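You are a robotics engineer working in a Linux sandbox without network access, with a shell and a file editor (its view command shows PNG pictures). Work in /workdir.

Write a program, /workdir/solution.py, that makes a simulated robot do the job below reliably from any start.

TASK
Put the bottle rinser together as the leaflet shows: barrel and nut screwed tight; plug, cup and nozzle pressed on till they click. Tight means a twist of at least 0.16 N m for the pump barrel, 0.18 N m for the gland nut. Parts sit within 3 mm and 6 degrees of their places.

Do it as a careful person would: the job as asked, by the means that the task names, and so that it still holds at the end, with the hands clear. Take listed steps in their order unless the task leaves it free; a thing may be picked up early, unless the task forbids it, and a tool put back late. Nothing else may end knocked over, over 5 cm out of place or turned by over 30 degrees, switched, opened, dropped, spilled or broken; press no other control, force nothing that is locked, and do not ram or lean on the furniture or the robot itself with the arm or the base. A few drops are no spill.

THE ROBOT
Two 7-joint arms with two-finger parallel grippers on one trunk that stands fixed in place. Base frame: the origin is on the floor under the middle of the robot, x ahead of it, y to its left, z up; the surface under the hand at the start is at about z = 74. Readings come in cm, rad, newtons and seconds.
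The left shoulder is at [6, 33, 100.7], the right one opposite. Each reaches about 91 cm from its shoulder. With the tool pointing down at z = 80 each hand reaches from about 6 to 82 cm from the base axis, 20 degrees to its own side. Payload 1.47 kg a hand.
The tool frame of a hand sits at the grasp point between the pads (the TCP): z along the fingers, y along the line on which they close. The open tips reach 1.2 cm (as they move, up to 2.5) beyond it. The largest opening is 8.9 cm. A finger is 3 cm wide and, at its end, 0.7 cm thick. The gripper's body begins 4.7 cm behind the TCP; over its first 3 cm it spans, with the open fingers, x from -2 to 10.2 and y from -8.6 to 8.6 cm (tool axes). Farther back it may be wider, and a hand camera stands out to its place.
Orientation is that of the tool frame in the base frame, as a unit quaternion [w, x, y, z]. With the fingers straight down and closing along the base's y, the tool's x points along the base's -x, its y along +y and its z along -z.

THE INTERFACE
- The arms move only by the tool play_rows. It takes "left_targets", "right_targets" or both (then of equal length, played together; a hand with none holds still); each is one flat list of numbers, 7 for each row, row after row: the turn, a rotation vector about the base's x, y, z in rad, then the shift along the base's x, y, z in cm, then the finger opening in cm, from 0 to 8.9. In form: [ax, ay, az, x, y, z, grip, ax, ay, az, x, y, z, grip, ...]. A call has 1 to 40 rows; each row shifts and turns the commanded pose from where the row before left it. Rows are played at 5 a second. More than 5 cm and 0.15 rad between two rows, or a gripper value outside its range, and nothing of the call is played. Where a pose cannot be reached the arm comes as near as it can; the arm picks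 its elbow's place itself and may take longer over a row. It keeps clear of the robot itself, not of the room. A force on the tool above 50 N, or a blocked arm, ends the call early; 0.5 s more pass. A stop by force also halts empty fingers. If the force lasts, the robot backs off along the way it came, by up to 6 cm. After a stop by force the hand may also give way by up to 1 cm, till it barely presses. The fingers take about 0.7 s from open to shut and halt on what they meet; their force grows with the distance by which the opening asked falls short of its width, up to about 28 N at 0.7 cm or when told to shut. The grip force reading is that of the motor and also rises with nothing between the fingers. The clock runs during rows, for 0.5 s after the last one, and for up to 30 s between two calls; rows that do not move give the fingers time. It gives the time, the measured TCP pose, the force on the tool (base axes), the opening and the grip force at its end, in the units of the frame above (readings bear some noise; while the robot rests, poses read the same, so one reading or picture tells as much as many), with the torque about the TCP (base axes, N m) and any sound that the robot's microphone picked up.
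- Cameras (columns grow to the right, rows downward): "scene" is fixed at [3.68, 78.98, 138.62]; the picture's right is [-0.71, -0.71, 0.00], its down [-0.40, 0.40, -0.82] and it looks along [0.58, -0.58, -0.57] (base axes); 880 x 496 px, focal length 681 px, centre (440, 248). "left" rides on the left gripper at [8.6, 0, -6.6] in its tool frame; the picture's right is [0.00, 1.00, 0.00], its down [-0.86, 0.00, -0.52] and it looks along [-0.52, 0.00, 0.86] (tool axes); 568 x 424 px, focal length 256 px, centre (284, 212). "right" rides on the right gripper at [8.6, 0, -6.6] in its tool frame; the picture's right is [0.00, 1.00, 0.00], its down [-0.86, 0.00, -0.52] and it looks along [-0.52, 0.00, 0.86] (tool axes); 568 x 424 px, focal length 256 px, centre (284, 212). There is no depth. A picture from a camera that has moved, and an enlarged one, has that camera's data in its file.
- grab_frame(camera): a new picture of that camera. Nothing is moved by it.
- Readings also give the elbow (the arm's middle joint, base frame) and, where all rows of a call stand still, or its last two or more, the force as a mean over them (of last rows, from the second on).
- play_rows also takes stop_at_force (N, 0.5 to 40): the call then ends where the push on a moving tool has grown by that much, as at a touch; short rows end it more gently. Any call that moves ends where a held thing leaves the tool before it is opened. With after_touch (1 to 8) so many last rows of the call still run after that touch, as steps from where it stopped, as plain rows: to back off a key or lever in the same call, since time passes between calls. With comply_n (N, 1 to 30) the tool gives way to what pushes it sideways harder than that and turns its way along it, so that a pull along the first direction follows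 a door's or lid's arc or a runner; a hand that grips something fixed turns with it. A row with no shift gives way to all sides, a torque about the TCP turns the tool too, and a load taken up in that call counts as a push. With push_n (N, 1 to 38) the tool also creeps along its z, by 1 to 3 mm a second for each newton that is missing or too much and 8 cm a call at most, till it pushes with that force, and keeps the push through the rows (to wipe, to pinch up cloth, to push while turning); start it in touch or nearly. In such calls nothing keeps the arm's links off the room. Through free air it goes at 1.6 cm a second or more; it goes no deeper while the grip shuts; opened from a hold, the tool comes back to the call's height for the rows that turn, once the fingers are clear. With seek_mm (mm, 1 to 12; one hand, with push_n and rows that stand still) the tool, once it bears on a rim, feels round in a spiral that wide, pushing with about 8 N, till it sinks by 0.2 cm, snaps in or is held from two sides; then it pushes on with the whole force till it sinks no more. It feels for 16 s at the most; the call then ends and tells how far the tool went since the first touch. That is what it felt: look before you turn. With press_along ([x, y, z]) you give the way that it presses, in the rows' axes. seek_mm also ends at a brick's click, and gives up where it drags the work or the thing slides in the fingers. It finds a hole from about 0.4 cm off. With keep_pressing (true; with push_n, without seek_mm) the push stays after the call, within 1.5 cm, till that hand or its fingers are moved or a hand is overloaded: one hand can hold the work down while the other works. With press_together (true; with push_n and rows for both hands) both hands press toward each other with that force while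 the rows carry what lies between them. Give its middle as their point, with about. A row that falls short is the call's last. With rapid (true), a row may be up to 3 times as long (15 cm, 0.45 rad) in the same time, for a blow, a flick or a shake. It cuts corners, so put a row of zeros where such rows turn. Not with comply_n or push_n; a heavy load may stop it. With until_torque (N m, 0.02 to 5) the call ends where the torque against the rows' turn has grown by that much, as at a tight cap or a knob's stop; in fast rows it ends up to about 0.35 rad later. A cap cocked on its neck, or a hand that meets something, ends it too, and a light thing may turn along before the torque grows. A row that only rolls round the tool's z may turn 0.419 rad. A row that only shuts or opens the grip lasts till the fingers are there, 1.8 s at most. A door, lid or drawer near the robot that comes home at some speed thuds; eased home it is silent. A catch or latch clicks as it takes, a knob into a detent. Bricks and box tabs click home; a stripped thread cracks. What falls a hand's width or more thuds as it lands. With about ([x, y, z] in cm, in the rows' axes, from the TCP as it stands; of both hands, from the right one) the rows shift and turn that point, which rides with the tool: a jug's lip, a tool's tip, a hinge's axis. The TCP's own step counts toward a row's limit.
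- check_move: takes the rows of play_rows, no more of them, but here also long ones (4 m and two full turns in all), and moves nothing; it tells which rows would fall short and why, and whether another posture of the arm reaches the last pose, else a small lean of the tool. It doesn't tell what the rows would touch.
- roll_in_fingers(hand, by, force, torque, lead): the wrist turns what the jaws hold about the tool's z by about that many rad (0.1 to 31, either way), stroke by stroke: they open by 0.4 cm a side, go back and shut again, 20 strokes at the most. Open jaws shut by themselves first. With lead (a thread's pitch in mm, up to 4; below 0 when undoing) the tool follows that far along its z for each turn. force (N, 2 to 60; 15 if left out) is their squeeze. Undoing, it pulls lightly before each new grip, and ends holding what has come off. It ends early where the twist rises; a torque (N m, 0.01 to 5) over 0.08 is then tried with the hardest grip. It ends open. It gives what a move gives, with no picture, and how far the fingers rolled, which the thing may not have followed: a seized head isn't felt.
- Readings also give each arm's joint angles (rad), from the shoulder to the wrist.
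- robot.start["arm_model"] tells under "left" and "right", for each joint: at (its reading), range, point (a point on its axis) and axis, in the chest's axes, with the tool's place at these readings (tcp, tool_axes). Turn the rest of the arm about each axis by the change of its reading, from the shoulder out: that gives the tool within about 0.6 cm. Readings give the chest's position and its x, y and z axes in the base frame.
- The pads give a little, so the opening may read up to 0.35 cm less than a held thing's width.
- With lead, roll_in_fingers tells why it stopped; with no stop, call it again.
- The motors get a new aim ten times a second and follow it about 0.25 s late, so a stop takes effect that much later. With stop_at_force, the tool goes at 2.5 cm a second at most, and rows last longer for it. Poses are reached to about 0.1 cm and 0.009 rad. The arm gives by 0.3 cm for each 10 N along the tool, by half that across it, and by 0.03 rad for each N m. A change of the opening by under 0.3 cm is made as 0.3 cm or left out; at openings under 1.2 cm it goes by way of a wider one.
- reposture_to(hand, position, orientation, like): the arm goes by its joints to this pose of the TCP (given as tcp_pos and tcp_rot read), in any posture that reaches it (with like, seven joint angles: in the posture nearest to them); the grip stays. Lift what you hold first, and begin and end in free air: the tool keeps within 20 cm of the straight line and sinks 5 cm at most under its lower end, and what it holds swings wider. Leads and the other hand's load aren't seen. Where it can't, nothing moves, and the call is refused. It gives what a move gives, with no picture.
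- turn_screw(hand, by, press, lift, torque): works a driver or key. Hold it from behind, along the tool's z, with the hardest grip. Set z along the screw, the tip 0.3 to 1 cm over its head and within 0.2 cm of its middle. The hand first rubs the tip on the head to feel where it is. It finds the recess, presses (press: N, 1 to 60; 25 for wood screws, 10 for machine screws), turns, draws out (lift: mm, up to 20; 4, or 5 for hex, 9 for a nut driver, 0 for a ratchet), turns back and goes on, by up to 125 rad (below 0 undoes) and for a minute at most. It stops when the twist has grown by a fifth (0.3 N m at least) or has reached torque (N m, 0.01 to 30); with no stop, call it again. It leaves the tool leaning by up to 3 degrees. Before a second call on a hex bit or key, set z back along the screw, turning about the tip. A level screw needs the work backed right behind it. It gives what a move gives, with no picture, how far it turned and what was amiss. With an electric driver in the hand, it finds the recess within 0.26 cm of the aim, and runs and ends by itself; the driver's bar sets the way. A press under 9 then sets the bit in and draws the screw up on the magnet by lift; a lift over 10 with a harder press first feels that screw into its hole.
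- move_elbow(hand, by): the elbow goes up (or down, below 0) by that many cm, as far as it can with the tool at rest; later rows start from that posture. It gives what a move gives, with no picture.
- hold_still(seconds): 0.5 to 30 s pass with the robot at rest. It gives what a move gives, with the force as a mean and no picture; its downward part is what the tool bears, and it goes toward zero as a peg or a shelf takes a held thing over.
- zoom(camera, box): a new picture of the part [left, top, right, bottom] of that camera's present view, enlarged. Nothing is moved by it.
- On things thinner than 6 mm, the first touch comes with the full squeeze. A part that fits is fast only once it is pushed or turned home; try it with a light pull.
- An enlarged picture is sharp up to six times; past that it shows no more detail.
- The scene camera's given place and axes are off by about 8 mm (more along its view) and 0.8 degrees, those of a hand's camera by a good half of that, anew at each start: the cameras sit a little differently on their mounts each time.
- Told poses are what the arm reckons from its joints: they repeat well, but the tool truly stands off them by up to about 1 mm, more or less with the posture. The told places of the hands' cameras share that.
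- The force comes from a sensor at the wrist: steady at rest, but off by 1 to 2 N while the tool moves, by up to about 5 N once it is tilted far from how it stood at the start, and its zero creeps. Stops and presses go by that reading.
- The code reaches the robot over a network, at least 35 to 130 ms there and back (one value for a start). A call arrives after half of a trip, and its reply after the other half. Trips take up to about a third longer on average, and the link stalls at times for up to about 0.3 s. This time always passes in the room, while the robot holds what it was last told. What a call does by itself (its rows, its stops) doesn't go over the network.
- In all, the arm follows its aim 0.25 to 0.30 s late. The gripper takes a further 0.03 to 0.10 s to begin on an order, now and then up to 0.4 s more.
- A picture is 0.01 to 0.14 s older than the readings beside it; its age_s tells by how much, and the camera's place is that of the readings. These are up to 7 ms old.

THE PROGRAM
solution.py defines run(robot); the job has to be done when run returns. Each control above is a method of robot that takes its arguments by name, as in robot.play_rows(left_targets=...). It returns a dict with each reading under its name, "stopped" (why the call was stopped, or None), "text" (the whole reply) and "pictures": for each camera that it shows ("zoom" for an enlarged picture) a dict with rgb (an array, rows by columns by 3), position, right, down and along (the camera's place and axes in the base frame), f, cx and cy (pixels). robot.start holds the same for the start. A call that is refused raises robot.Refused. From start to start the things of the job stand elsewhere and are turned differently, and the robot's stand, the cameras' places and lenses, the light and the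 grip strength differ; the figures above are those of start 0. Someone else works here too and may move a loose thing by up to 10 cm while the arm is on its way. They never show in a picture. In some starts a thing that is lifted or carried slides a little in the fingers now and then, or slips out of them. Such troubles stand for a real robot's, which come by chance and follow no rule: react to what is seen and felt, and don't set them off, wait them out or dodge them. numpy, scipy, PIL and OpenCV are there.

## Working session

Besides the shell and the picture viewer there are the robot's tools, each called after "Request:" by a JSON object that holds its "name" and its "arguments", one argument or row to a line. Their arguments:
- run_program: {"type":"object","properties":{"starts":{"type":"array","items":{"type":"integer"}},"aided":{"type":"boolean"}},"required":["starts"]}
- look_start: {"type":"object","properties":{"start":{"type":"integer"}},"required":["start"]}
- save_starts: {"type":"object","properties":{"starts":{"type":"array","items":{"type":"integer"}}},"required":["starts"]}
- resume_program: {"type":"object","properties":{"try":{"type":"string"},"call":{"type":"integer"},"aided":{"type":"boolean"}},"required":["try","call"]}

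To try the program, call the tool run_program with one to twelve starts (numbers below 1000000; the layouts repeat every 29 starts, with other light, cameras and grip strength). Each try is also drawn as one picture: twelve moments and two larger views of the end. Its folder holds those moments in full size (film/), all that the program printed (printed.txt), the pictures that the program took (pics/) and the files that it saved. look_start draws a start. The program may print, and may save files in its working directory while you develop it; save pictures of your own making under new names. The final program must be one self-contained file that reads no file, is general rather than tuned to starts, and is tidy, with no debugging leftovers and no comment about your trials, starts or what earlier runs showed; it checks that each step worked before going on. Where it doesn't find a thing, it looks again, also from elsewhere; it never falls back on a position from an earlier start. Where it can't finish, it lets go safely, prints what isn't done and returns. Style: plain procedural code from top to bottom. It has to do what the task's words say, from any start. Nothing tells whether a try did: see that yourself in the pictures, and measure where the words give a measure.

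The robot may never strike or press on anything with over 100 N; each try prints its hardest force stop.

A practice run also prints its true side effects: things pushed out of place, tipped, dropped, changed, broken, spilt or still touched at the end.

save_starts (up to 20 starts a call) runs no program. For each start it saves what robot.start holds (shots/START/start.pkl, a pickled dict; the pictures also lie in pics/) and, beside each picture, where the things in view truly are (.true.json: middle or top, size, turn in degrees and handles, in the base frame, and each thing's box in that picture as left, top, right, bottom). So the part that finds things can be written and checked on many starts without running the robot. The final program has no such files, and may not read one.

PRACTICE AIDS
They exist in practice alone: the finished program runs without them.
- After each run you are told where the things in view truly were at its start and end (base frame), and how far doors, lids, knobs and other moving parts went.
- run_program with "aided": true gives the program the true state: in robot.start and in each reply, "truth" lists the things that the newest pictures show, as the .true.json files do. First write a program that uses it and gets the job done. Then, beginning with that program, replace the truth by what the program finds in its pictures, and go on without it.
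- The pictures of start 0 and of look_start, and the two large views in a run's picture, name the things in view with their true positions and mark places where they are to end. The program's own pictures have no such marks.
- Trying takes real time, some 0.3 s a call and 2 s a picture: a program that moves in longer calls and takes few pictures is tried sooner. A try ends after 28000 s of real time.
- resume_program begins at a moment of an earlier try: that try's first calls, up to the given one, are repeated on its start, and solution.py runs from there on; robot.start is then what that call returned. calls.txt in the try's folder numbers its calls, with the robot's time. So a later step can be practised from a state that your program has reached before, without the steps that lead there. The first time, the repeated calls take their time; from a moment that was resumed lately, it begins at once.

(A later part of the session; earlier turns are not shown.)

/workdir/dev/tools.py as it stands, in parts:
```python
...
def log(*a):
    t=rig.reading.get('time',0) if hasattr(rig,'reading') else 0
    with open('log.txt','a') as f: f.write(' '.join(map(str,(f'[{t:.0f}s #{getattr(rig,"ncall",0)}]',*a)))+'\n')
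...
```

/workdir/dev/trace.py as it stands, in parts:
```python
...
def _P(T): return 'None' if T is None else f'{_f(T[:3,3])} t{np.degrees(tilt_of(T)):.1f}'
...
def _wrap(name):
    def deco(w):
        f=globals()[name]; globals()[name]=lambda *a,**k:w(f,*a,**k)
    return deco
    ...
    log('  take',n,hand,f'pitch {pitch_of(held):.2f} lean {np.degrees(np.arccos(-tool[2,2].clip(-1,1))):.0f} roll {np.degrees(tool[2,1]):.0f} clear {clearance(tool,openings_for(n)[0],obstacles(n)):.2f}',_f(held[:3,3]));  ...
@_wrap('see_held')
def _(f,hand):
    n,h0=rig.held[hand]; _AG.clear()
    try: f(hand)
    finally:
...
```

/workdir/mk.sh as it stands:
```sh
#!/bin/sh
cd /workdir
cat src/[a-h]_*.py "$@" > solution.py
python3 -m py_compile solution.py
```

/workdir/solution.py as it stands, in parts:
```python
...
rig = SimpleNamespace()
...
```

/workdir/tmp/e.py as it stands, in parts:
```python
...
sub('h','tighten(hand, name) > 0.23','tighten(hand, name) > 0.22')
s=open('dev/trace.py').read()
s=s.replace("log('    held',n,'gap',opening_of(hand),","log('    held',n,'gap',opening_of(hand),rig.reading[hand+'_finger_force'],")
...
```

```bash
cd /workdir && cat src/h_*.py
```

```text
# ---------------------------------------------------------------- fitting a part

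# What guides each part in, then heights of the part's foot over the table: just above the guide,
# how far it is lowered, below which it has entered, and where it ends up.
SEATS = {"strainer": ("bowl", 1.65, 0.6, 1.02, 0.8), "plug": ("drain", 2.0, 0.9, 1.75, 0.85),
         "seal": ("bowl", 3.6, 3.2, 3.5, 1.35), "barrel": ("bowl", 3.55, 2.5, 3.05, 1.87),
         "ball": ("barrel", 10.0, 9.2, 9.75, 2.9), "spring": ("barrel", 9.7, 6.5, 8.8, 3.15),
         "plunger": ("barrel", 9.7, 7.6, 9.2, 7.68), "bush": ("plunger", 17.5, 8.8, 16.4, 8.76),
         "nut": ("bush", 10.3, 9.45, 9.65, 8.51), "grid": ("nut", 10.0, 5.2, 5.8, 5.45),
         "cup": ("plunger", 17.5, 12.2, 16.4, 12.45), "nozzle": ("plunger", 17.5, 16.2, 17.12, 16.15)}
LEAD, THREAD = 0.3, 0.85
ASIDES = [0.075 * np.sqrt(k) * heading(np.pi + 2.4 * (k - 1))[:2] for k in range(11)]


def fitted_pose(name):
    return shifted(rig.bowl, rig.drain + 0.8 * UP if name == "drain" else rig.fitted[name])


def over_seat(name, height):
    return rig.bowl[:3, 3] + (rig.drain if name == "plug" else 0) + height * UP


def stack_top():
    return max([3.2] + [shift[2] + height_of(name) for name, shift in rig.fitted.items() if name != "bowl"])


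def align(hand, goal, point, within=0.03):
    """Brings a point of the tool exactly over its place; a hop each time frees the joints."""
    aim = goal
    for count in range(10):
        go(hand, [shifted(aim, 0.4 * UP), aim][count == 0:], 1.0)
        rest(hand)
        off = (carry(tool_pose(hand), point) - carry(goal, point)) * [1, 1, 0]
        if np.linalg.norm(off) < within + 0.003 * count:
            break
        aim = shifted(rig.aim[hand], (aim - rig.aim[hand])[:3, 3] - 0.4 * off)


def fitting_pose(hand, name):
    """A good pose of the tool with the held part over its seat."""
    held, options, joints = rig.held[hand][1], [], joints_of(hand)
    yaws = [(0, yaw) for yaw in YAWS]
    if name == "plug":
        azimuth = np.arctan2(rig.drain[1], rig.drain[0])
        yaws = [(3 * abs(off) + 0.4 * flip, azimuth + off + flip * np.pi)
                for off in (0, -0.12, 0.12, -0.24, 0.24) for flip in (0, 1)]
    for price, yaw in yaws:
        tool = upright_over(held, over_seat(name, SEATS[name][1]), pointing_down((0, 0, 0), yaw))
        options.append((price + effort(hand, tool), tool))

    def turning(tool):
        posture = posture_for(hand, tool)
        return None if posture is None else 0.05 * abs(posture[6] - joints[6])

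    for tool, in cheapest_first(options, turning):
        return tool
    raise Trouble(f"the {hand} hand can't reach the seat of the {name}")


def see_guide(hand, name):
    """The middle of what guides the held part into its seat."""
    guide = SEATS[name][0]
    pose, others = fitted_pose(guide), things(guide) + [(name, held_pose(hand))]
    if guide == "bowl":
        return pose[:3, 3]
    view = zoom_on(hand, pose[:3, 3] + UP * (height_of(guide) - 0.3), 1.2 + min(radius_of(guide), 2))
    ahead = unit((pose - view.camera)[:3, 3] * [1, 1, 0])
    fits = [fit(guide, shifted(pose, off * ahead), [view], reaches, (0.2, 0.2) + (1e-4,) * 4, others=others)
            for off, reaches in ((0, (0.2, 0.1, 0.05, 0.03)), *((k / 10, (0.05, 0.03)) for k in range(-2, 3)))]
    scores = [agreement(guide, seen, view, others) for seen in fits]
    return np.array([*(fits[np.argmax(scores)] if max(scores) > 0.3 else pose)[:2, 3], TABLE])


def hover(hand, name):
    """Holds the part over the rinser and looks at both."""
    tool = fitting_pose(hand, name)
    for _ in range(3):
        before = rig.bowl
        travel(hand, upright_over(rig.held[hand][1], over_seat(name, stack_top() + 5), tool))
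        rest(hand)
        see_held(hand)
        if name != "grid":
            see_bowl(hand)
        if np.linalg.norm(rig.bowl - before) < 1.5:
            break


def enter(hand, name, aside):
    """Lowers the held part into its seat, this far aside in the tool's axes; tells if it went in."""
    _, entry, bottom, entered, _ = SEATS[name]
    hover(hand, name)
    held = rig.held[hand][1]
    goal = upright_over(held, see_guide(hand, name) + entry * UP, rig.aim[hand])
    goal = shifted(goal, unit(goal[:3, :2].T * [1, 1, 0]).T @ aside)
    go(hand, [shifted(goal, UP * (rig.aim[hand] - goal)[2, 3])])
    if not move(hand, goal, 0.5, stop_at_force=4)["stopped"]:
        align(hand, goal, held[:3, 3])
        move(hand, shifted(rig.aim[hand], UP * (bottom - entry)), 0.25 if entry - bottom < 3 else 0.4,
             stop_at_force=3)
    rest(hand)
    if name == "barrel" and held_pose(hand)[2, 3] > TABLE + entered:
        see_held(hand)
    return held_pose(hand)[2, 3] < TABLE + entered


def put_on(name, pressed=False):
    """Fetches the part and gets it into its seat; gives the hand, which still holds it."""
    hand, presses = fetch(name), 0
    for aside in ASIDES[:3 if name == "cup" else None]:
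        if enter(hand, name, aside):
            presses += 1
            if not pressed or press(hand, name) or name == "cup" or presses > 2:
                return hand
    raise Trouble(f"the {name} won't go in")


def count_as_fitted(name):
    height = SEATS[name][4] + (THREAD if name in ("barrel", "nut") else 0)
    rig.fitted[name] = over_seat(name, height) - rig.bowl[:3, 3]


def leave(hand):
    """Lets go of a part that is in its seat."""
    name = rig.held[hand][0]
    count_as_fitted(name)
    release(hand, 2.7 if name == "plug" else openings_for(name)[0], 2)


def unfit(name, why):
    """Counts the part as loose again, so that it is looked for and fitted anew."""
    rig.loose[name] = fitted_pose(name)
    del rig.fitted[name]
    raise Trouble(why)


def inspect(name, guesses):
    """Looks at a fitted part from two sides; gives its pose against the bowl, if it is there."""
    hand, tools = two_looks(name, shifted(rig.bowl, guesses[0][:3, 3]), 14 + 1.4 * size_of(name))
    views, of_bowl = [], []
    for tool in tools:
        look_from(hand, tool)
        of_bowl.append(see_bowl(hand))
        views.append(close_up(hand, name, shifted(rig.bowl, guesses[0][:3, 3]), 1.5))
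    bowl = fit("bowl", rig.bowl, of_bowl, (0.1, 0.05), UPRIGHT, others=things("bowl"))
    rig.bowl, others = frame([*bowl[:2, 3], TABLE]), things(name)
    poses = [fit(name, bowl @ guess, views, (0.25, 0.12, 0.06, 0.04), (0.3, 0.3, 0.4, 0.1, 0.1, 1e-4),
                 others=others) for guess in guesses]
    scores = [np.mean([agreement(name, pose, view, others) for view in views]) for pose in poses]
    return inverse(bowl) @ poses[np.argmax(scores)] if max(scores) > 0.3 else None


def seat_guesses(name, *heights):
    return [frame(over_seat(name, height) - rig.bowl[:3, 3]) for height in (SEATS[name][4], *heights)]


def is_seated(name, pose):
    """Whether a pose against the bowl is the part's seat; if so, it is noted."""
    if pose is None:
        return False
    off = pose[:3, 3] - seat_guesses(name)[0][:3, 3]
    if np.linalg.norm(off[:2]) > 0.24 or abs(off[2]) > 0.22 or tilt_of(pose) > 0.075:
        return False
    rig.fitted[name] = pose[:3, 3]
    return True


def lay_in(name):
    """A part that only has to be laid or slid in."""
    if name not in rig.fitted:
        leave(put_on(name))
    if not is_seated(name, inspect(name, seat_guesses(name, SEATS[name][4] + 0.55))):
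        unfit(name, f"the {name} doesn't sit right")


def point_fingers(opening, tips, yaws):
    """Brings the working hand's finger tips just over a place; gives the hand and its pose there."""
    hand = rig.working or "right"
    for yaw in yaws:
        tool = pointing_down(tips + UP * tip_reach(opening), yaw)
        if posture_for(hand, tool) is not None:
            travel(hand, shifted(tool, UP * 1.5), opening)
            align(hand, rig.aim[hand], [0, 0, 2.5], 0.06)
            return hand, tool
    raise Trouble(f"the {hand} hand can't reach into the bowl")


def lay_in_seal(name):
    """The seal is dropped over the boss; if it hangs askew, its high side is brushed down.

    Once it is all round the boss, the barrel takes it down the rest of the way.
    """
    if name not in rig.fitted:
        leave(put_on(name))
    askew = [frame(height * UP - 0.11 * way, tipped(rise * UP - 0.55 * way))
             for way in CIRCLE[::3] for height, rise in ((2.69, 0.81), (2.3, 1.4))]
    for count in range(4):
        pose = inspect(name, seat_guesses(name) + askew)
        if pose is None or np.linalg.norm(pose[:2, 3]) > 0.8:
            break
        if is_seated(name, pose) or count == 3 or points_of(name, pose)[:, 2].max() < 3.3:
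            return
        high = -unit(pose[:3, 2] * [1, 1, 0])
        azimuth = np.arctan2(high[1], high[0])
        hand, tool = point_fingers(0, over_seat(name, 3.33) - 2 * high, (azimuth, azimuth + np.pi))
        move(hand, tool, 0.5, stop_at_force=3)
        move(hand, shifted(tool, 1.8 * high), 0.3, stop_at_force=3)
    unfit(name, "the seal is not round the boss")


def look_down_barrel():
    hand = rig.working or "right"
    away = rig.bowl[:3, 3] - shoulder_of(hand)
    tool = pointing_down((0, 0, 0), np.arctan2(away[1], away[0]) + np.pi / 2 * SIDE[hand])
    look_from(hand, shifted(tool, fitted_pose("barrel")[:3, 3] + 21 * UP - (tool @ rig.mount[hand])[:3, 3]))
    return zoom_on(hand, over_seat("barrel", 8), 1.8)


def drop_in(name):
    """The ball and the spring vanish in the barrel, so they are looked for down its bore."""
    if name not in rig.fitted:
        leave(put_on(name))
    view = look_down_barrel()
    if not shows_in_bore(view, name):
        unfit(name, f"the {name} is not in the barrel")


def shows_in_bore(view, name):
    """The ball shows as a grey disc on the red boss, the spring as a bright ring high up."""
    def colours(radii, height):
        points = fitted_pose("barrel")[:3, 3] + np.array(radii)[:, None, None] * CIRCLE
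        points[..., 2] = TABLE + height
        return sample(log_colours(view, 1.5), project(view, points))

    if name == "ball":
        redness = [np.median(colours(radii, 3.4) @ [1, -1, 0]) for radii in ((0.3, 0.5), (0.8, 0.9))]
        return redness[1] - redness[0] > 0.2
    light = colours(np.arange(0.85, 1.2, 0.015), 7.55)[..., 1]
    darkest = np.maximum(np.minimum.accumulate(light), np.minimum.accumulate(light[::-1])[::-1])
    return np.median((light - darkest).max(axis=0)) > 0.55


# ---------------------------------------------------------------- pressing and screwing

def downward(hand):
    """The way to press; it leans a little, as the arm gives under the load."""
    return (-UP - 0.2 * unit((rig.bowl[:3, 3] - shoulder_of(hand)) * [1, 1, 0])).tolist()


def press(hand, name):
    """Pushes down harder and harder and then eases off; tells whether the part clicked."""
    idle, clicks = rest(hand)[2], rig.clicks
    for force in (12, 17, 22, 27):
        if rig.clicks == clicks:
            play(hand, still_rows(hand, 5), push_n=force, press_along=downward(hand))
    if rig.clicks > clicks:
        rig.clicked.add(name)
    for _ in range(12):
        load = rest(hand)[2] - idle
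        if load < 2.5:
            break
        move(hand, shifted(rig.aim[hand], UP * max(0.03 * load, 0.3)))
    return name in rig.clicked


def press_on(name):
    """A part that has to click; if it didn't in the grip, the finger tips press on its top."""
    if name not in rig.fitted:
        leave(put_on(name, pressed=True))
    for _ in range(3):
        pose = inspect(name, seat_guesses(name, SEATS[name][4] + 0.65))
        if name in rig.clicked and is_seated(name, pose):
            return
        if pose is None or tilt_of(pose) > 0.2 or np.linalg.norm((pose - seat_guesses(name)[0])[:2, 3]) > 0.35:
            break
        rig.fitted[name] = pose[:3, 3]
        azimuth = np.arctan2(rig.drain[1], rig.drain[0])
        hand, tool = point_fingers(4.4 if name == "cup" else 0,
                                   carry(rig.bowl @ pose, height_of(name) * UP), (azimuth, azimuth + np.pi))
        move(hand, shifted(tool, -0.4 * UP), 0.3, stop_at_force=3)
        if not press(hand, name) and is_seated(name, pose):
            rig.clicked.add(name)
    if name in rig.clicked:
        raise Trouble(f"the {name} clicked but isn't seen in its seat")
    unfit(name, f"the {name} did not click in")


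def orbit(hand, name, angle, lead=0.0):
    """Rows that take the tool round a fitted part's axis, sinking by the lead at each turn."""
    count, axis = int(abs(angle) / 0.135) + 1, fitted_pose(name)
    return rows_through(hand, [axis @ frame(UP * lead * a / (2 * np.pi), turn(UP * a)) @ inverse(axis)
                               @ rig.aim[hand] for a in angle * np.arange(1, count + 1) / count], 3)


def twist_on(hand, name):
    force = rest(hand)
    lever = (tool_pose(hand) - fitted_pose(name))[:3, 3] / 100
    return rig.reading[hand + "_torque"][2] + np.cross(lever, force)[2]


def tighten(hand, name):
    """Twists the part home while pressing down, so that the table holds the bowl.

    Gives the twist that was reached.
    """
    twists = [twist_on(hand, name)]
    set_grip(hand, 0)
    play(hand, still_rows(hand, 3), push_n=11, press_along=downward(hand))
    for push in [11] * 5 + [13] * 3 + [15] * 2:
        angle = 0.13 if twists[-1] - twists[0] < 0.08 else 0.04
        play(hand, orbit(hand, name, -angle) + still_rows(hand, 1), push_n=push, press_along=downward(hand))
        twists.append(twist_on(hand, name))
        if twists[-1] - twists[0] > 0.27:
            break
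    set_grip(hand, openings_for(name)[0])
    return max(twists) - max(twists[0], twist_on(hand, name))


def turning_pose(hand, name):
    """The tool's pose at the start of a stroke; round the nut it leans, to miss the plunger."""
    held = hold_of(name, -0.32, 0.75, -0.9, 0.45) if name == "nut" else fitting_holds(name)[0][1]
    away = fitted_pose(name)[:3, 3] - shoulder_of(hand)
    return fitted_pose(name) @ frame(axes=turn(UP * (np.arctan2(away[1], away[0]) - np.pi + 2))) @ inverse(held)


def see_screwed(hand, name):
    """Measures how high a part stands on its thread."""
    see_bowl(hand)
    pose, others = fitted_pose(name), things(name)
    view = close_up(hand, name, pose)
    poses = [fit(name, shifted(pose, UP * off), [view], (0.2, 0.1, 0.05), (0.1, 0.1, 0.4, 0.02, 0.02, 1e-4),
                 others=others) for off in (0, 0.4, -0.4)]
    scores = [agreement(name, pose, view, others) for pose in poses]
    if max(scores) < 0.3 or tilt_of(poses[np.argmax(scores)]) > 0.1:
        if rig.fitted[name][2] > SEATS[name][4] + 0.65:
            unfit(name, f"the {name} is not on its thread")
        raise Trouble(f"the {name} isn't seen on its thread")
    rig.fitted[name] = middle_of(name, poses[np.argmax(scores)]) - UP * height_of(name) / 2 - rig.bowl[:3, 3]


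def screw_on(name):
    """Runs the part down its thread stroke by stroke, and tightens it."""
    wide, seat = openings_for(name)[0], SEATS[name][4]
    if name not in rig.fitted:
        hand = put_on(name)
        if name == "barrel":
            rig.fitted[name] = (held_pose(hand) - rig.bowl)[:3, 3]
            play(hand, orbit(hand, name, -1.0, LEAD), until_torque=0.08)
        leave(hand)
    hand, firm = rig.working or "right", False
    tool = turning_pose(hand, name)
    travel(hand, shifted(tool, UP * (stack_top() + 1 - rig.fitted[name][2])), wide)
    rest(hand)
    see_screwed(hand, name)
    for _ in range(12):
        tool = turning_pose(hand, name)
        if move(hand, tool, 0.5, stop_at_force=5)["stopped"]:
            raise Trouble(f"the fingers met something on their way round the {name}")
        align(hand, tool, carry(inverse(tool), middle_of(name, fitted_pose(name))), 0.05)
        if rig.fitted[name][2] < seat + (0.22 if firm else 0.06):
            if tighten(hand, name) > 0.22:
                return see_screwed(hand, name)
        else:
            set_grip(hand, 0)
            firm = bool(play(hand, orbit(hand, name, -4, LEAD), until_torque=0.08)["stopped"])
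            set_grip(hand, wide)
        turned = turn_vector(tool[:3, :3] @ rig.aim[hand][:3, :3].T)[2]
        play(hand, orbit(hand, name, (turned + 1) % (2 * np.pi) - 1))
        rest(hand)
        see_screwed(hand, name)
    raise Trouble(f"the {name} won't tighten")


# ---------------------------------------------------------------- the job

def begin(robot):
    start = robot.start
    rig.robot, rig.reading = robot, dict(start)
    rig.chest = frame(start["chest position"], np.array(start["chest axes"]).T)
    rig.arms = {hand: {key: np.array(value, float) for key, value in start["arm_model"][hand].items()}
                for hand in HANDS}
    rig.mount, rig.focal, rig.picture_size, rig.aim, rig.aim_weight = {}, {}, {}, {}, {}
    for hand in HANDS:
        picture = start["pictures"][hand]
        camera = camera_pose(picture)
        rig.mount[hand] = inverse(frame(start[hand + "_tcp_pos"], camera[:3, :3] @ CAMERA_AXES.T)) @ camera
        rig.focal[hand], rig.picture_size[hand] = picture["f"], np.array(picture["rgb"].shape[1::-1])
        reset_aim(hand)
    rig.grip, rig.held, rig.working = dict.fromkeys(HANDS, OPEN), dict.fromkeys(HANDS), None
    rig.loose, rig.fitted, rig.clicked, rig.clicks, rig.surveys = {}, {}, set(), 0, 0
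    rig.ground = np.full(MAP_SHAPE, TABLE, np.float32)
    rig.chance = np.random.default_rng(0)


def get_ready():
    """Looks over the table, calibrates both hand cameras on the bowl and finds everything."""
    for hand in HANDS:
        reposture(hand, parking_pose(hand), posture_for(hand, parking_pose(hand)))
    views = survey()
    find_furniture(views)
    rig.loose["bowl"] = find_bowl(views)
    for hand in ("right", "left"):
        rig.loose["bowl"] = calibrate(hand, rig.loose["bowl"], 4)
        remount(hand, rig.mount[hand], views)
    find_furniture(views)
    find_parts(views)


def find_drain(views):
    places = [shifted(rig.bowl, 5.39 * heading(angle) + 0.8 * UP) for angle in np.arange(0, 6.28, 0.09)]
    others = [("bowl", rig.bowl)]
    scores = [sum(agreement("drain", fit("drain", place, [view], (0.15,), SETTLED), view, others)
                  for view in views[:2]) for place in places]
    drain = fit("drain", places[np.argmax(scores)], views, (0.2, 0.1, 0.05), SETTLED, others=others)
    if max(agreement("drain", drain, view, others) for view in views) < 0.35:
        raise Trouble("the drain is not seen in the bowl")
    rig.drain = (drain - rig.bowl)[:3, 3] * [1, 1, 0]


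def set_up_bowl(name):
    """Brings the bowl to a free place where both hands can work all round it."""
    if name not in rig.fitted:
        hand = fetch(name)
        spots = np.array([(x, y, TABLE) for x in (35, 36, 37, 38) for y in range(-8, 11)])
        room = room_round(spots, name) - 0.1 * np.abs(spots - [37, 1, TABLE]).sum(axis=1)
        put_down(hand, upright_over(rig.held[hand][1], spots[room.argmax()], rig.aim[hand]))
        rig.bowl, rig.fitted[name] = frame([*rig.loose.pop(name)[:2, 3], TABLE]), np.zeros(3)
    for hand in (rig.working, *(other for other in HANDS if other != rig.working)):
        rig.bowl = frame([*calibrate(hand, rig.bowl, 6)[:2, 3], TABLE])
    hand, tools = two_looks(name, rig.bowl, 24)
    views = []
    for tool in tools:
        look_from(hand, tool)
        views.append(see_bowl(hand))
    find_drain(views)


STEPS = (("bowl", set_up_bowl), ("strainer", lay_in), ("plug", press_on), ("seal", lay_in_seal),
         ("barrel", screw_on), ("ball", drop_in), ("spring", drop_in), ("plunger", lay_in),
         ("bush", lay_in), ("nut", screw_on), ("grid", lay_in), ("cup", press_on), ("nozzle", press_on))


def note_fall(hand):
    """Notes where a part that has left the fingers is to be looked for: in its seat, or below them."""
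    name, pose = rig.held[hand][0], held_pose(hand)
    rig.held[hand] = None
    if name != "bowl" and np.linalg.norm((pose[:3, 3] - over_seat(name, 0))[:2]) < 2.5:
        count_as_fitted(name)
    else:
        rig.loose[name] = shifted(pose, UP * (floor_under(pose[:3, 3]) - lowest_of(name, pose)))


def free_hands():
    """After a mishap: puts down what is still held, lets go and lifts the hand clear."""
    hand = rig.working
    if hand is None:
        return
    rest(hand, 1)
    reset_aim(hand)
    if rig.held[hand] and opening_of(hand) > rig.grip[hand] + 0.2:
        name, held = rig.held[hand]
        now = np.arctan2(rig.aim[hand][2, 0], -rig.aim[hand][2, 2])
        for place in chain(*(places_for(name, hand, held, lean) for lean in (pitch_of(held), now))):
            try:
                put_down(hand, place)
            except Trouble:
                reset_aim(hand)
            break
    if rig.held[hand]:
        note_fall(hand)
    if rig.grip[hand] < opening_of(hand) - 0.15:
        set_grip(hand, opening_of(hand) + 1)
    for _ in range(2):
        move(hand, shifted(rig.aim[hand], UP * max(TABLE + 12 - rig.aim[hand][2, 3], 0)), 2)


def persist(step, *arguments):
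    """Tries a step again after each mishap; tells whether it was done in the end."""
    for mishaps in range(10):
        rig.mishaps = mishaps
        try:
            step(*arguments)
            return True
        except (Trouble, rig.robot.Refused) as trouble:
            print(trouble)
            free_hands()
            if isinstance(trouble, Lost):
                break
    return False


def run(robot):
    begin(robot)
    left = list(STEPS)
    if persist(get_ready):
        while left and persist(left[0][1], left[0][0]):
            del left[0]
    if rig.working:
        persist(park, rig.working)
    print("Not fitted: " + ", ".join(name for name, _ in left) if left else "The rinser is together.")
```

```bash
cd /workdir && python3 - <<'E'
s=open('dev/trace.py').read()
s=s.replace("""@_wrap('see_held')
def _(f,hand):
    n,h0=rig.held[hand]; _AG.clear()
    try: f(hand)""","""@_wrap('lift_out')
def _(f,n,p): log('  lift out',n,_P(p)); f(n,p)
@_wrap('is_held')
def _(f,hand):
    n,h0=rig.held[hand]; _AG.clear()
    try: return f(hand)""")
open('dev/trace.py','w').write(s)
E
./mk.sh dev/tools.py dev/trace.py && mkdir -p tmp/src_038 && cp src/*.py tmp/src_038/ && python3 -m pyflakes solution.py 2>/dev/null | head; cat lg.sh sl.sh
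```

```text
#!/bin/sh
for d in /workdir/runs/$1; do echo "#### $d"; sed 's/   */  /g' $d/log.txt | grep -E "${2:-.}" | cut -c1-${3:-220}; done
#!/bin/sh
# sl.sh run first last [width]
sed 's/   */ /g' /workdir/runs/$1/log.txt | awk -v a=$2 -v b=$3 '{n=$2; gsub(/[^0-9]/,"",n); if(n+0>=a&&n+0<=b)print}' | grep -v ' posture ' | grep -v 'stops so far: [0-9]*, the hardest at [0-9]* N$' | sed 's/^\[[0-9]*s /[/; s/; the commanded pose.*//; s/stopped in row//; s/play_rows//; s/stop_at_force/saf/; s/(left hand): //; s/(right hand): //' | cut -c1-${4:-170}; echo
```

Request:
{"name": "run_program", "arguments": {
  "starts": [3,9,13,14,15,16,17,18,19,6],
  "aided": true
}}

```text
start 3: the program ran to its end; ended at 673 s after 393 calls; force stops 0; side effects: none; picture: runs/038_start3/film.png
truly, at the start (base frame, cm): rinser bowl middle [64.7, 12.3, 77.0], turned 89.0 degrees; strainer ring middle [48.8, 38.3, 76.0], turned -164.0 degrees; seal ring middle [55.9, 48.2, 74.9], turned 104.0 degrees; valve ball middle [64.8, -17.1, 75.7], turned -144.0 degrees; spring middle [50.9, -30.2, 76.2], turned 72.0 degrees; plunger middle [73.5, -14.0, 79.7], turned 90.0 degrees; guide bush middle [64.1, -3.4, 76.1], turned 110.0 degrees; drip grid middle [68.5, 36.5, 76.2], turned 90.0 degrees; drain plug middle [56.3, -4.6, 76.2], turned -129.0 degrees; pump barrel middle [81.0, 2.8, 75.7], turned -2.0 degrees; gland nut middle [58.3, -27.4, 75.5], turned 18.0 degrees; bottle cup middle [80.7, -22.3, 75.8], turned 143.0 degrees; spray nozzle middle [53.5, -10.7, 76.3], turned 50.0 degrees; grid board middle [64.0, 36.5, 74.8], turned -90.0 degrees
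truly, at the end (base frame, cm): rinser bowl middle [34.8, 4.2, 77.0], turned 90.0 degrees; strainer ring middle [34.9, 4.2, 76.0], turned 136.0 degrees; seal ring middle [49.3, 34.3, 75.1], turned 109.0 degrees; valve ball middle [64.8, -17.1, 75.7], turned -144.0 degrees; spring middle [50.9, -30.2, 76.2], turned 72.0 degrees; plunger middle [73.5, -14.0, 79.7], turned 90.0 degrees; guide bush middle [64.1, -3.4, 76.1], turned 110.0 degrees; drip grid middle [68.5, 36.5, 76.2], turned 90.0 degrees; drain plug middle [36.9, 9.2, 76.0], turned 159.0 degrees; pump barrel middle [81.0, 2.8, 75.7], turned -2.0 degrees; gland nut middle [58.3, -27.4, 75.5], turned 18.0 degrees; bottle cup middle [80.7, -22.3, 75.8], turned 143.0 degrees; spray nozzle middle [53.5, -10.7, 76.3], turned 50.0 degrees; muslin middle [35.0, -58.3, 75.9], its own corners [[25.5, -62.3, 74.1], [29.8, -55.0, 74.1], [40.3, -55.9, 74.1], [34.4, -65.4, 74.2]], 23% lying open; blue glass cloth middle [52.5, -60.7, 76.0], its own corners [[52.3, -61.0, 74.1], [56.9, -49.0, 75.8], [57.7, -53.5, 77.1], [42.7, -66.3, 74.1]], 22% lying open; grid board middle [64.0, 36.5, 74.8], turned -90.0 degrees
the left hand was stopped: stopped in row 8 (left hand): the held thing left the tool; the commanded pose is now the measured one
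the seal is no longer where it was
the seal is no longer where it was
the seal is no longer where it was
the seal is no longer where it was
the seal is no longer where it was
the seal is no longer where it was
the seal is no longer where it was
the seal is no longer where it was
the seal is no longer where it was
Not fitted: seal, barrel, ball, spring, plunger, bush, nut, grid, cup, nozzle

start 9: the program ran to its end; ended at 1406 s after 950 calls; force stops 0; side effects: none; picture: runs/038_start9/film.png
truly, at the start (base frame, cm): rinser bowl middle [65.2, 21.9, 77.0], turned 178.0 degrees; strainer ring middle [53.9, 58.1, 76.2], turned 9.0 degrees; seal ring middle [48.6, 39.9, 75.0], turned 15.0 degrees; valve ball middle [53.2, 0.8, 75.7], turned 69.0 degrees; spring middle [63.7, -14.9, 77.2], turned -22.0 degrees; plunger middle [73.5, -4.0, 79.7], turned 90.0 degrees; guide bush middle [58.7, 3.2, 76.1], turned 34.0 degrees; drip grid middle [67.7, 48.2, 76.2], turned 93.0 degrees; drain plug middle [49.9, -3.5, 76.2], turned 58.0 degrees; pump barrel middle [70.7, 1.9, 78.7], turned 17.0 degrees; gland nut middle [53.4, -19.8, 74.8], turned 144.0 degrees; bottle cup middle [70.3, -20.1, 75.8], turned -47.0 degrees; spray nozzle middle [60.2, -19.7, 75.3], turned -129.0 degrees; pump board middle [63.5, -4.0, 75.2], turned -90.0 degrees; muslin middle [35.0, -48.3, 75.9], its own corners [[25.5, -52.3, 74.1], [29.8, -45.0, 74.1], [40.3, -45.8, 74.1], [34.4, -55.4, 74.2]], 23% lying open; blue glass cloth middle [52.6, -50.7, 76.0], its own corners [[52.3, -51.0, 74.1], [57.0, -39.0, 75.8], [57.8, -43.5, 77.1], [42.7, -56.3, 74.1]], 22% lying open
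truly, at the end (base frame, cm): rinser bowl middle [36.6, 0.8, 77.0], turned 133.0 degrees; strainer ring middle [36.6, 0.8, 76.0], turned -128.0 degrees; seal ring middle [36.6, 0.8, 75.6], turned -61.0 degrees; valve ball middle [36.7, 0.8, 77.5], turned 52.0 degrees; spring middle [36.7, 0.8, 79.4], turned 8.0 degrees; plunger middle [36.6, 0.8, 86.4], turned 100.0 degrees; guide bush middle [36.6, 0.8, 83.9], turned 16.0 degrees; drip grid middle [36.6, 0.8, 80.7], turned 105.0 degrees; drain plug middle [34.6, 5.8, 76.1], turned 34.0 degrees; pump barrel middle [36.6, 0.8, 79.7], turned -53.0 degrees; gland nut middle [36.6, 0.8, 83.3], turned 152.0 degrees; bottle cup middle [36.6, 0.8, 88.3], turned -51.0 degrees; spray nozzle middle [36.6, 0.8, 91.4], turned -95.0 degrees; muslin middle [35.0, -48.3, 75.9], its own corners [[25.5, -52.3, 74.1], [29.8, -45.0, 74.1], [40.3, -45.8, 74.1], [34.4, -55.4, 74.2]], 23% lying open; blue glass cloth middle [52.6, -50.7, 76.0], its own corners [[52.3, -51.0, 74.1], [57.0, -39.0, 75.8], [57.8, -43.5, 77.1], [42.7, -56.3, 74.1]], 22% lying open; grid board middle [63.2, 48.0, 74.8], turned -87.0 degrees
the seal is not held as it should be
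The rinser is together.

start 13: the program ran to its end; ended at 1538 s after 1068 calls; force stops 0; side effects: none; picture: runs/038_start13/film.png
truly, at the start (base frame, cm): rinser bowl middle [68.7, 8.0, 77.0], turned -4.0 degrees; strainer ring middle [50.5, 42.4, 75.9], turned -132.0 degrees; seal ring middle [49.7, 25.3, 75.2], turned -116.0 degrees; valve ball middle [55.4, -26.3, 75.7], turned -87.0 degrees; spring middle [54.2, -23.0, 77.2], turned -74.0 degrees; plunger middle [73.5, -19.0, 79.7], turned 90.0 degrees; guide bush middle [65.5, -13.5, 76.1], turned 20.0 degrees; drip grid middle [68.6, 40.3, 76.2], turned 104.0 degrees; drain plug middle [55.2, -10.8, 76.2], turned 71.0 degrees; pump barrel middle [67.8, -25.4, 78.7], turned 106.0 degrees; gland nut middle [65.5, -32.1, 75.6], turned 89.0 degrees; bottle cup middle [79.1, -32.8, 75.8], turned -149.0 degrees; spray nozzle middle [59.9, -8.1, 76.3], turned -89.0 degrees; pump board middle [63.5, -19.0, 75.2], turned -90.0 degrees
truly, at the end (base frame, cm): rinser bowl middle [36.5, 0.9, 77.0], turned -68.0 degrees; strainer ring middle [36.5, 0.8, 76.0], turned 146.0 degrees; seal ring middle [36.5, 0.8, 75.6], turned -174.0 degrees; valve ball middle [36.6, 1.0, 77.5], turned 19.0 degrees; spring middle [36.6, 1.0, 79.4], turned -36.0 degrees; plunger middle [36.6, 0.9, 86.4], turned 115.0 degrees; guide bush middle [36.6, 0.8, 83.9], turned -35.0 degrees; drip grid middle [36.5, 1.1, 80.7], turned 116.0 degrees; drain plug middle [36.5, -4.5, 76.1], turned 141.0 degrees; pump barrel middle [36.5, 0.9, 79.7], turned 100.0 degrees; gland nut middle [36.5, 0.9, 83.3], turned 149.0 degrees; bottle cup middle [36.6, 0.9, 88.3], turned -157.0 degrees; spray nozzle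 middle [36.6, 0.9, 91.4], turned -58.0 degrees; muslin middle [35.0, -63.3, 75.9], its own corners [[25.5, -67.3, 74.1], [29.8, -60.0, 74.1], [40.3, -60.8, 74.1], [34.4, -70.4, 74.2]], 23% lying open; blue glass cloth middle [52.6, -65.7, 76.0], its own corners [[52.3, -66.0, 74.1], [57.0, -54.0, 75.8], [57.8, -58.5, 77.1], [42.7, -71.3, 74.1]], 22% lying open
the bush is no longer where it was
The rinser is together.

start 14: the program ran to its end; ended at 1129 s after 777 calls; force stops 0; side effects: none; picture: runs/038_start14/film.png
truly, at the start (base frame, cm): rinser bowl middle [65.8, 18.3, 77.0], turned 93.0 degrees; strainer ring middle [55.2, 53.9, 76.0], turned 38.0 degrees; seal ring middle [64.9, 35.0, 75.2], turned -63.0 degrees; valve ball middle [60.8, -18.1, 75.7], turned -52.0 degrees; spring middle [69.7, 2.2, 77.2], turned 5.0 degrees; plunger middle [78.5, -9.0, 79.7], turned 90.0 degrees; guide bush middle [60.2, -13.3, 76.1], turned -69.0 degrees; drip grid middle [75.8, 52.0, 76.2], turned -85.0 degrees; drain plug middle [64.7, -6.7, 76.2], turned -98.0 degrees; pump barrel middle [63.5, 3.3, 78.7], turned -61.0 degrees; gland nut middle [53.9, -15.3, 75.6], turned 103.0 degrees; bottle cup middle [75.5, 1.8, 76.8], turned -102.0 degrees; spray nozzle middle [62.9, -22.8, 75.3], turned 140.0 degrees; pump board middle [68.5, -9.0, 75.2], turned -90.0 degrees; blue glass cloth middle [57.6, -55.7, 76.0], its own corners [[57.3, -56.0, 74.1], [62.0, -44.0, 75.8], [62.8, -48.5, 77.1], [47.7, -61.3, 74.1]], 22% lying open; muslin middle [40.0, -53.3, 75.9], its own corners [[30.5, -57.3, 74.1], [34.8, -50.0, 74.1], [45.3, -50.8, 74.1], [39.4, -60.4, 74.2]], 23% lying open
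truly, at the end (base frame, cm): rinser bowl middle [40.0, 20.0, 77.0], turned -132.0 degrees; strainer ring middle [40.1, 20.0, 76.0], turned 133.0 degrees; seal ring middle [40.0, 19.9, 75.6], turned 135.0 degrees; valve ball middle [60.8, -18.1, 75.7], turned -52.0 degrees; spring middle [69.7, 2.2, 77.2], turned 5.0 degrees; plunger middle [78.5, -9.0, 79.7], turned 90.0 degrees; guide bush middle [60.2, -13.3, 76.1], turned -69.0 degrees; drip grid middle [75.8, 52.0, 76.2], turned -85.0 degrees; pump barrel middle [40.0, 20.0, 80.6], turned -43.0 degrees; gland nut middle [53.9, -15.3, 75.6], turned 103.0 degrees; bottle cup middle [75.5, 1.8, 76.8], turned -102.0 degrees; spray nozzle middle [62.9, -22.8, 75.3], turned 140.0 degrees; muslin middle [40.0, -53.3, 75.9], its own corners [[30.5, -57.3, 74.1], [34.8, -50.0, 74.1], [45.3, -50.8, 74.1], [39.4, -60.4, 74.2]], 23% lying open; blue glass cloth middle [57.6, -55.7, 76.0], its own corners [[57.3, -56.0, 74.1], [62.0, -44.0, 75.8], [62.8, -48.5, 77.1], [47.7, -61.3, 74.1]], 22% lying open
the left hand was stopped: stopped in row 3 (left hand): the held thing left the tool; the commanded pose is now the measured one
the seal is not held as it should be
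the seal is not held as it should be
the left hand was stopped: stopped in row 8 (left hand): the held thing left the tool; the commanded pose is now the measured one
the bowl is not in sight
the bowl is not where it was
the barrel is not held as it should be
the barrel is not held as it should be
the bowl is not where it was
the barrel is not held as it should be
the bowl is not where it was
the bowl is not where it was
the bowl is not in sight
the barrel is not held as it should be
Not fitted: barrel, ball, spring, plunger, bush, nut, grid, cup, nozzle

start 15: the program ran to its end; ended at 1377 s after 932 calls; force stops 0; side effects: none; picture: runs/038_start15/film.png
truly, at the start (base frame, cm): rinser bowl middle [72.3, 17.0, 77.0], turned -83.0 degrees; strainer ring middle [53.7, 48.6, 76.2], turned 146.0 degrees; seal ring middle [54.0, 38.3, 75.2], turned 126.0 degrees; valve ball middle [67.3, -9.1, 75.7], turned -132.0 degrees; spring middle [61.9, -9.9, 77.2], turned 179.0 degrees; plunger middle [78.5, -9.0, 79.7], turned 90.0 degrees; guide bush middle [64.6, -22.7, 75.5], turned -102.0 degrees; drip grid middle [71.5, 40.5, 76.2], turned 87.0 degrees; drain plug middle [57.2, -13.1, 76.2], turned 54.0 degrees; pump barrel middle [73.0, -7.9, 78.7], turned -41.0 degrees; gland nut middle [69.0, -15.0, 75.8], turned -172.0 degrees; bottle cup middle [75.0, 1.8, 76.8], turned 77.0 degrees; spray nozzle middle [62.4, -1.5, 76.3], turned -161.0 degrees; pump board middle [68.5, -9.0, 75.2], turned -90.0 degrees; grid board middle [67.0, 40.7, 74.8], turned -93.0 degrees
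truly, at the end (base frame, cm): rinser bowl middle [37.4, 1.0, 77.0], turned -122.0 degrees; strainer ring middle [37.4, 1.0, 76.0], turned 20.0 degrees; seal ring middle [37.5, 1.0, 75.6], turned 111.0 degrees; valve ball middle [37.3, 1.0, 77.5], turned -131.0 degrees; spring middle [37.4, 1.0, 79.4], turned -167.0 degrees; plunger middle [37.4, 1.0, 86.4], turned 93.0 degrees; guide bush middle [37.4, 1.0, 83.9], turned -41.0 degrees; drip grid middle [37.5, 1.0, 80.7], turned -67.0 degrees; drain plug middle [33.0, -2.2, 76.0], turned 62.0 degrees; gland nut middle [37.4, 1.0, 83.3], turned -179.0 degrees; bottle cup middle [37.4, 1.0, 88.3], turned 57.0 degrees; spray nozzle middle [37.4, 1.0, 91.4], turned -180.0 degrees; muslin middle [40.0, -53.3, 75.9], its own corners [[30.5, -57.3, 74.1], [34.8, -50.0, 74.1], [45.3, -50.9, 74.1], [39.4, -60.4, 74.2]], 23% lying open; blue glass cloth middle [57.5, -55.7, 76.0], its own corners [[57.3, -56.0, 74.1], [61.9, -44.0, 75.8], [62.7, -48.5, 77.1], [47.7, -61.3, 74.1]], 22% lying open
the seal is not held as it should be
the seal is no longer where it was
The rinser is together.

start 16: the program ran to its end; ended at 1421 s after 970 calls; force stops 0; side effects: none; picture: runs/038_start16/film.png
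truly, at the start (base frame, cm): rinser bowl middle [61.5, 18.3, 77.0], turned -2.0 degrees; strainer ring middle [47.1, 50.1, 75.7], turned -103.0 degrees; seal ring middle [50.6, 35.4, 75.2], turned -160.0 degrees; valve ball middle [52.2, -23.9, 74.7], turned -129.0 degrees; spring middle [59.9, -2.7, 77.2], turned 13.0 degrees; plunger middle [73.5, -9.0, 79.7], turned 90.0 degrees; guide bush middle [58.3, -23.3, 75.1], turned -25.0 degrees; drip grid middle [68.9, 50.5, 76.2], turned 164.0 degrees; drain plug middle [58.1, -11.8, 76.2], turned -101.0 degrees; pump barrel middle [70.4, 7.5, 75.7], turned 171.0 degrees; gland nut middle [57.2, 1.9, 75.8], turned 1.0 degrees; bottle cup middle [68.1, -12.8, 76.8], turned -91.0 degrees; spray nozzle middle [57.3, -16.2, 76.3], turned 47.0 degrees; pump board middle [63.5, -9.0, 75.2], turned -90.0 degrees; muslin middle [35.0, -53.3, 75.9], its own corners [[25.5, -57.3, 74.1], [29.8, -50.0, 74.1], [40.3, -50.8, 74.1], [34.4, -60.4, 74.2]], 23% lying open; blue glass cloth middle [52.6, -55.7, 76.0], its own corners [[52.3, -56.0, 74.1], [57.0, -44.0, 75.8], [57.8, -48.5, 77.1], [42.7, -61.3, 74.1]], 22% lying open
truly, at the end (base frame, cm): rinser bowl middle [33.9, 7.9, 77.0], turned -28.0 degrees; strainer ring middle [33.9, 7.8, 76.0], turned 155.0 degrees; seal ring middle [34.0, 7.8, 75.6], turned 172.0 degrees; valve ball middle [34.0, 8.0, 77.5], turned -92.0 degrees; spring middle [34.0, 7.9, 79.4], turned 24.0 degrees; plunger middle [33.9, 8.0, 86.4], turned 115.0 degrees; guide bush middle [33.9, 7.9, 83.9], turned 11.0 degrees; drip grid middle [33.8, 7.9, 80.7], turned 170.0 degrees; drain plug middle [37.4, 3.8, 76.1], turned 5.0 degrees; pump barrel middle [33.9, 7.9, 79.7], turned 41.0 degrees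; gland nut middle [33.9, 7.9, 83.3], turned -35.0 degrees; bottle cup middle [33.9, 8.0, 88.3], turned -47.0 degrees; spray nozzle middle [33.9, 8.0, 91.4], turned 103.0 degrees; muslin middle [35.0, -53.3, 75.9], its own corners [[25.5, -57.3, 74.1], [29.8, -50.0, 74.1], [40.3, -50.8, 74.1], [34.4, -60.4, 74.2]], 23% lying open; blue glass cloth middle [52.6, -55.7, 76.0], its own corners [[52.3, -56.0, 74.1], [57.0, -44.0, 75.8], [57.8, -48.5, 77.1], [42.7, -61.3, 74.1]], 22% lying open; grid board middle [64.0, 41.5, 74.8], turned -90.0 degrees
the grid is no longer where it was
The rinser is together.

start 17: the program ran to its end; ended at 1398 s after 992 calls; force stops 0; side effects: none; picture: runs/038_start17/film.png
truly, at the start (base frame, cm): rinser bowl middle [63.3, 7.9, 77.0], turned -83.0 degrees; strainer ring middle [48.8, 37.2, 76.2], turned 3.0 degrees; seal ring middle [52.4, 21.9, 75.2], turned 3.0 degrees; valve ball middle [50.1, -20.6, 75.7], turned -55.0 degrees; spring middle [56.5, -23.8, 77.2], turned -86.0 degrees; plunger middle [74.0, -18.7, 79.7], turned 89.0 degrees; guide bush middle [51.9, -28.0, 76.1], turned 176.0 degrees; drip grid middle [68.0, 32.7, 76.2], turned 93.0 degrees; drain plug middle [52.3, -34.1, 75.2], turned 103.0 degrees; pump barrel middle [55.4, -1.8, 75.7], turned 4.0 degrees; gland nut middle [64.4, -33.6, 74.8], turned 145.0 degrees; bottle cup middle [80.9, -30.8, 75.8], turned 141.0 degrees; spray nozzle middle [58.8, -29.7, 76.3], turned -28.0 degrees; pump board middle [64.0, -18.5, 75.2], turned -91.0 degrees; muslin middle [35.0, -63.3, 75.9], its own corners [[25.5, -67.3, 74.1], [29.8, -60.0, 74.1], [40.3, -60.8, 74.1], [34.4, -70.4, 74.2]], 23% lying open
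truly, at the end (base frame, cm): rinser bowl middle [35.7, 0.3, 77.0], turned -123.0 degrees; strainer ring middle [35.8, 0.2, 76.0], turned -92.0 degrees; seal ring middle [35.8, 0.3, 75.6], turned -36.0 degrees; valve ball middle [35.8, 0.3, 77.5], turned -30.0 degrees; spring middle [35.7, 0.3, 79.4], turned -85.0 degrees; plunger middle [35.7, 0.3, 86.4], turned 102.0 degrees; guide bush middle [35.7, 0.3, 83.9], turned -177.0 degrees; drip grid middle [35.6, 0.4, 80.7], turned -16.0 degrees; drain plug middle [31.3, -2.8, 76.0], turned 139.0 degrees; pump barrel middle [35.7, 0.3, 79.7], turned 177.0 degrees; gland nut middle [35.7, 0.3, 83.3], turned 90.0 degrees; bottle cup middle [35.7, 0.3, 88.3], turned 74.0 degrees; spray nozzle middle [35.8, 0.3, 91.4], turned 41.0 degrees; muslin middle [35.0, -63.3, 75.9], its own corners [[25.5, -67.3, 74.1], [29.8, -60.0, 74.1], [40.3, -60.8, 74.1], [34.4, -70.4, 74.2]], 23% lying open; blue glass cloth middle [52.6, -65.7, 76.0], its own corners [[52.3, -66.0, 74.1], [57.0, -54.0, 75.8], [57.8, -58.5, 77.1], [42.7, -71.3, 74.1]], 22% lying open; grid board middle [63.5, 32.4, 74.8], turned -87.0 degrees
the cup clicked but isn't seen in its seat
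The rinser is together.

start 18: the program ran to its end; ended at 1268 s after 873 calls; force stops 0; side effects: none; picture: runs/038_start18/film.png
truly, at the start (base frame, cm): rinser bowl middle [63.0, 2.8, 77.0], turned -169.0 degrees; strainer ring middle [43.0, 32.8, 75.2], turned -26.0 degrees; seal ring middle [48.8, 19.9, 75.2], turned -163.0 degrees; valve ball middle [53.6, -26.7, 75.7], turned 2.0 degrees; spring middle [56.3, -37.5, 76.2], turned 154.0 degrees; plunger middle [72.9, -24.2, 79.7], turned 88.0 degrees; guide bush middle [49.9, -30.5, 76.1], turned -123.0 degrees; drip grid middle [65.9, 30.2, 76.2], turned 91.0 degrees; drain plug middle [64.1, -23.3, 76.2], turned -16.0 degrees; pump barrel middle [67.1, -18.6, 78.7], turned -142.0 degrees; gland nut middle [63.2, -38.4, 75.3], turned 114.0 degrees; bottle cup middle [75.0, -35.7, 76.8], turned 156.0 degrees; spray nozzle middle [59.0, -21.8, 76.3], turned -9.0 degrees; pump board middle [62.9, -23.8, 75.2], turned -92.0 degrees
truly, at the end (base frame, cm): rinser bowl middle [37.9, 0.6, 77.0], turned 154.0 degrees; strainer ring middle [37.9, 0.6, 76.0], turned -108.0 degrees; seal ring middle [38.0, 0.6, 75.6], turned 177.0 degrees; valve ball middle [37.9, 0.5, 77.5], turned -16.0 degrees; spring middle [38.0, 0.6, 79.4], turned 157.0 degrees; plunger middle [37.9, 0.6, 86.4], turned 118.0 degrees; guide bush middle [37.9, 0.6, 83.9], turned -106.0 degrees; drip grid middle [37.8, 0.6, 80.7], turned -18.0 degrees; drain plug middle [34.2, 4.5, 76.0], turned -81.0 degrees; pump barrel middle [37.9, 0.6, 79.7], turned -135.0 degrees; gland nut middle [37.9, 0.6, 83.3], turned 175.0 degrees; bottle cup middle [37.9, 0.6, 88.3], turned -150.0 degrees; spray nozzle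 middle [37.9, 0.6, 91.4], turned 33.0 degrees; muslin middle [35.0, -68.3, 75.9], its own corners [[25.5, -72.3, 74.1], [29.8, -65.0, 74.1], [40.3, -65.8, 74.1], [34.4, -75.4, 74.2]], 23% lying open; grid board middle [61.4, 30.1, 74.8], turned -89.0 degrees; blue glass cloth middle [52.6, -70.7, 76.0], its own corners [[52.3, -71.0, 74.1], [57.0, -59.0, 75.8], [57.8, -63.5, 77.1], [42.7, -76.3, 74.1]], 22% lying open
the nozzle clicked but isn't seen in its seat
the nozzle clicked but isn't seen in its seat
The rinser is together.

start 19: the program ran to its end; ended at 1372 s after 933 calls; force stops 0; side effects: none; picture: runs/038_start19/film.png
truly, at the start (base frame, cm): rinser bowl middle [56.7, 16.5, 77.0], turned 77.0 degrees; strainer ring middle [48.6, 55.0, 75.2], turned -76.0 degrees; seal ring middle [53.9, 33.8, 75.2], turned -107.0 degrees; valve ball middle [61.5, -14.2, 75.7], turned 170.0 degrees; spring middle [64.0, -25.9, 76.2], turned 37.0 degrees; plunger middle [73.5, -9.0, 79.7], turned 90.0 degrees; guide bush middle [58.1, -10.2, 76.1], turned -175.0 degrees; drip grid middle [68.5, 41.5, 76.2], turned 90.0 degrees; drain plug middle [60.3, -24.6, 75.2], turned -1.0 degrees; pump barrel middle [71.6, -4.5, 78.7], turned -161.0 degrees; gland nut middle [55.9, -2.9, 75.8], turned 80.0 degrees; bottle cup middle [76.5, -18.2, 76.8], turned 108.0 degrees; spray nozzle middle [56.5, -18.7, 76.3], turned 147.0 degrees
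truly, at the end (base frame, cm): rinser bowl middle [35.9, 8.3, 77.0], turned 28.0 degrees; strainer ring middle [36.0, 8.3, 76.0], turned -161.0 degrees; seal ring middle [35.9, 8.2, 75.6], turned -161.0 degrees; valve ball middle [36.0, 8.3, 77.5], turned 172.0 degrees; spring middle [36.0, 8.3, 79.4], turned 42.0 degrees; plunger middle [35.9, 8.3, 86.4], turned 89.0 degrees; guide bush middle [35.9, 8.3, 83.9], turned 174.0 degrees; drip grid middle [35.8, 8.2, 80.7], turned 113.0 degrees; drain plug middle [41.2, 8.9, 76.1], turned -9.0 degrees; pump barrel middle [35.9, 8.3, 79.7], turned -107.0 degrees; gland nut middle [35.9, 8.3, 83.3], turned 44.0 degrees; bottle cup middle [35.9, 8.3, 88.3], turned 150.0 degrees; spray nozzle middle [36.0, 8.4, 91.4], turned -162.0 degrees; muslin middle [35.0, -53.3, 75.9], its own corners [[25.5, -57.3, 74.1], [29.8, -50.0, 74.1], [40.3, -50.9, 74.1], [34.4, -60.4, 74.2]], 23% lying open; blue glass cloth middle [52.5, -55.7, 76.0], its own corners [[52.3, -56.0, 74.1], [56.9, -44.0, 75.8], [57.7, -48.5, 77.1], [42.7, -61.3, 74.1]], 22% lying open; grid board middle [64.0, 41.5, 74.8], turned -90.0 degrees
the bowl is no longer where it was
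The rinser is together.

start 6: the program ran to its end; ended at 1469 s after 1081 calls; force stops 0; side effects: none; picture: runs/038_start6/film.png
truly, at the start (base frame, cm): rinser bowl middle [71.9, 7.5, 77.0], turned -87.0 degrees; strainer ring middle [54.4, 40.9, 76.2], turned -6.0 degrees; seal ring middle [67.4, 20.8, 74.9], turned -99.0 degrees; valve ball middle [63.1, -30.7, 75.7], turned -95.0 degrees; spring middle [58.7, -14.8, 77.2], turned 66.0 degrees; plunger middle [78.7, -19.6, 79.7], turned 87.0 degrees; guide bush middle [69.2, -14.8, 76.1], turned 91.0 degrees; drip grid middle [71.4, 36.6, 76.2], turned 158.0 degrees; drain plug middle [63.2, -26.9, 76.2], turned -150.0 degrees; pump barrel middle [65.6, -2.6, 75.7], turned -180.0 degrees; gland nut middle [54.7, -8.9, 75.6], turned -129.0 degrees; bottle cup middle [76.3, -29.2, 76.8], turned -138.0 degrees; spray nozzle middle [59.8, -23.1, 76.3], turned 100.0 degrees; pump board middle [68.7, -19.1, 75.2], turned -93.0 degrees; grid board middle [67.4, 33.0, 74.8], turned -100.0 degrees
truly, at the end (base frame, cm): rinser bowl middle [36.7, 0.5, 77.0], turned -126.0 degrees; strainer ring middle [36.7, 0.5, 76.0], turned -110.0 degrees; seal ring middle [36.7, 0.4, 75.6], turned -115.0 degrees; valve ball middle [36.8, 0.4, 77.5], turned -36.0 degrees; spring middle [36.7, 0.5, 79.4], turned 101.0 degrees; plunger middle [36.7, 0.5, 86.4], turned 112.0 degrees; guide bush middle [36.7, 0.5, 83.9], turned 103.0 degrees; drip grid middle [36.7, 0.5, 80.7], turned -9.0 degrees; drain plug middle [32.1, -2.4, 76.0], turned -131.0 degrees; pump barrel middle [36.7, 0.5, 79.7], turned -118.0 degrees; gland nut middle [36.7, 0.5, 83.3], turned -141.0 degrees; bottle cup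 middle [36.7, 0.5, 88.3], turned -83.0 degrees; spray nozzle middle [36.7, 0.6, 91.5], turned 91.0 degrees; muslin middle [40.0, -63.3, 75.9], its own corners [[30.5, -67.3, 74.1], [34.8, -60.0, 74.1], [45.3, -60.8, 74.1], [39.4, -70.4, 74.2]], 23% lying open; blue glass cloth middle [57.6, -65.7, 76.0], its own corners [[57.3, -66.0, 74.1], [62.0, -54.0, 75.8], [62.8, -58.5, 77.1], [47.7, -71.3, 74.1]], 22% lying open
the nozzle is no longer where it was
The rinser is together.
```

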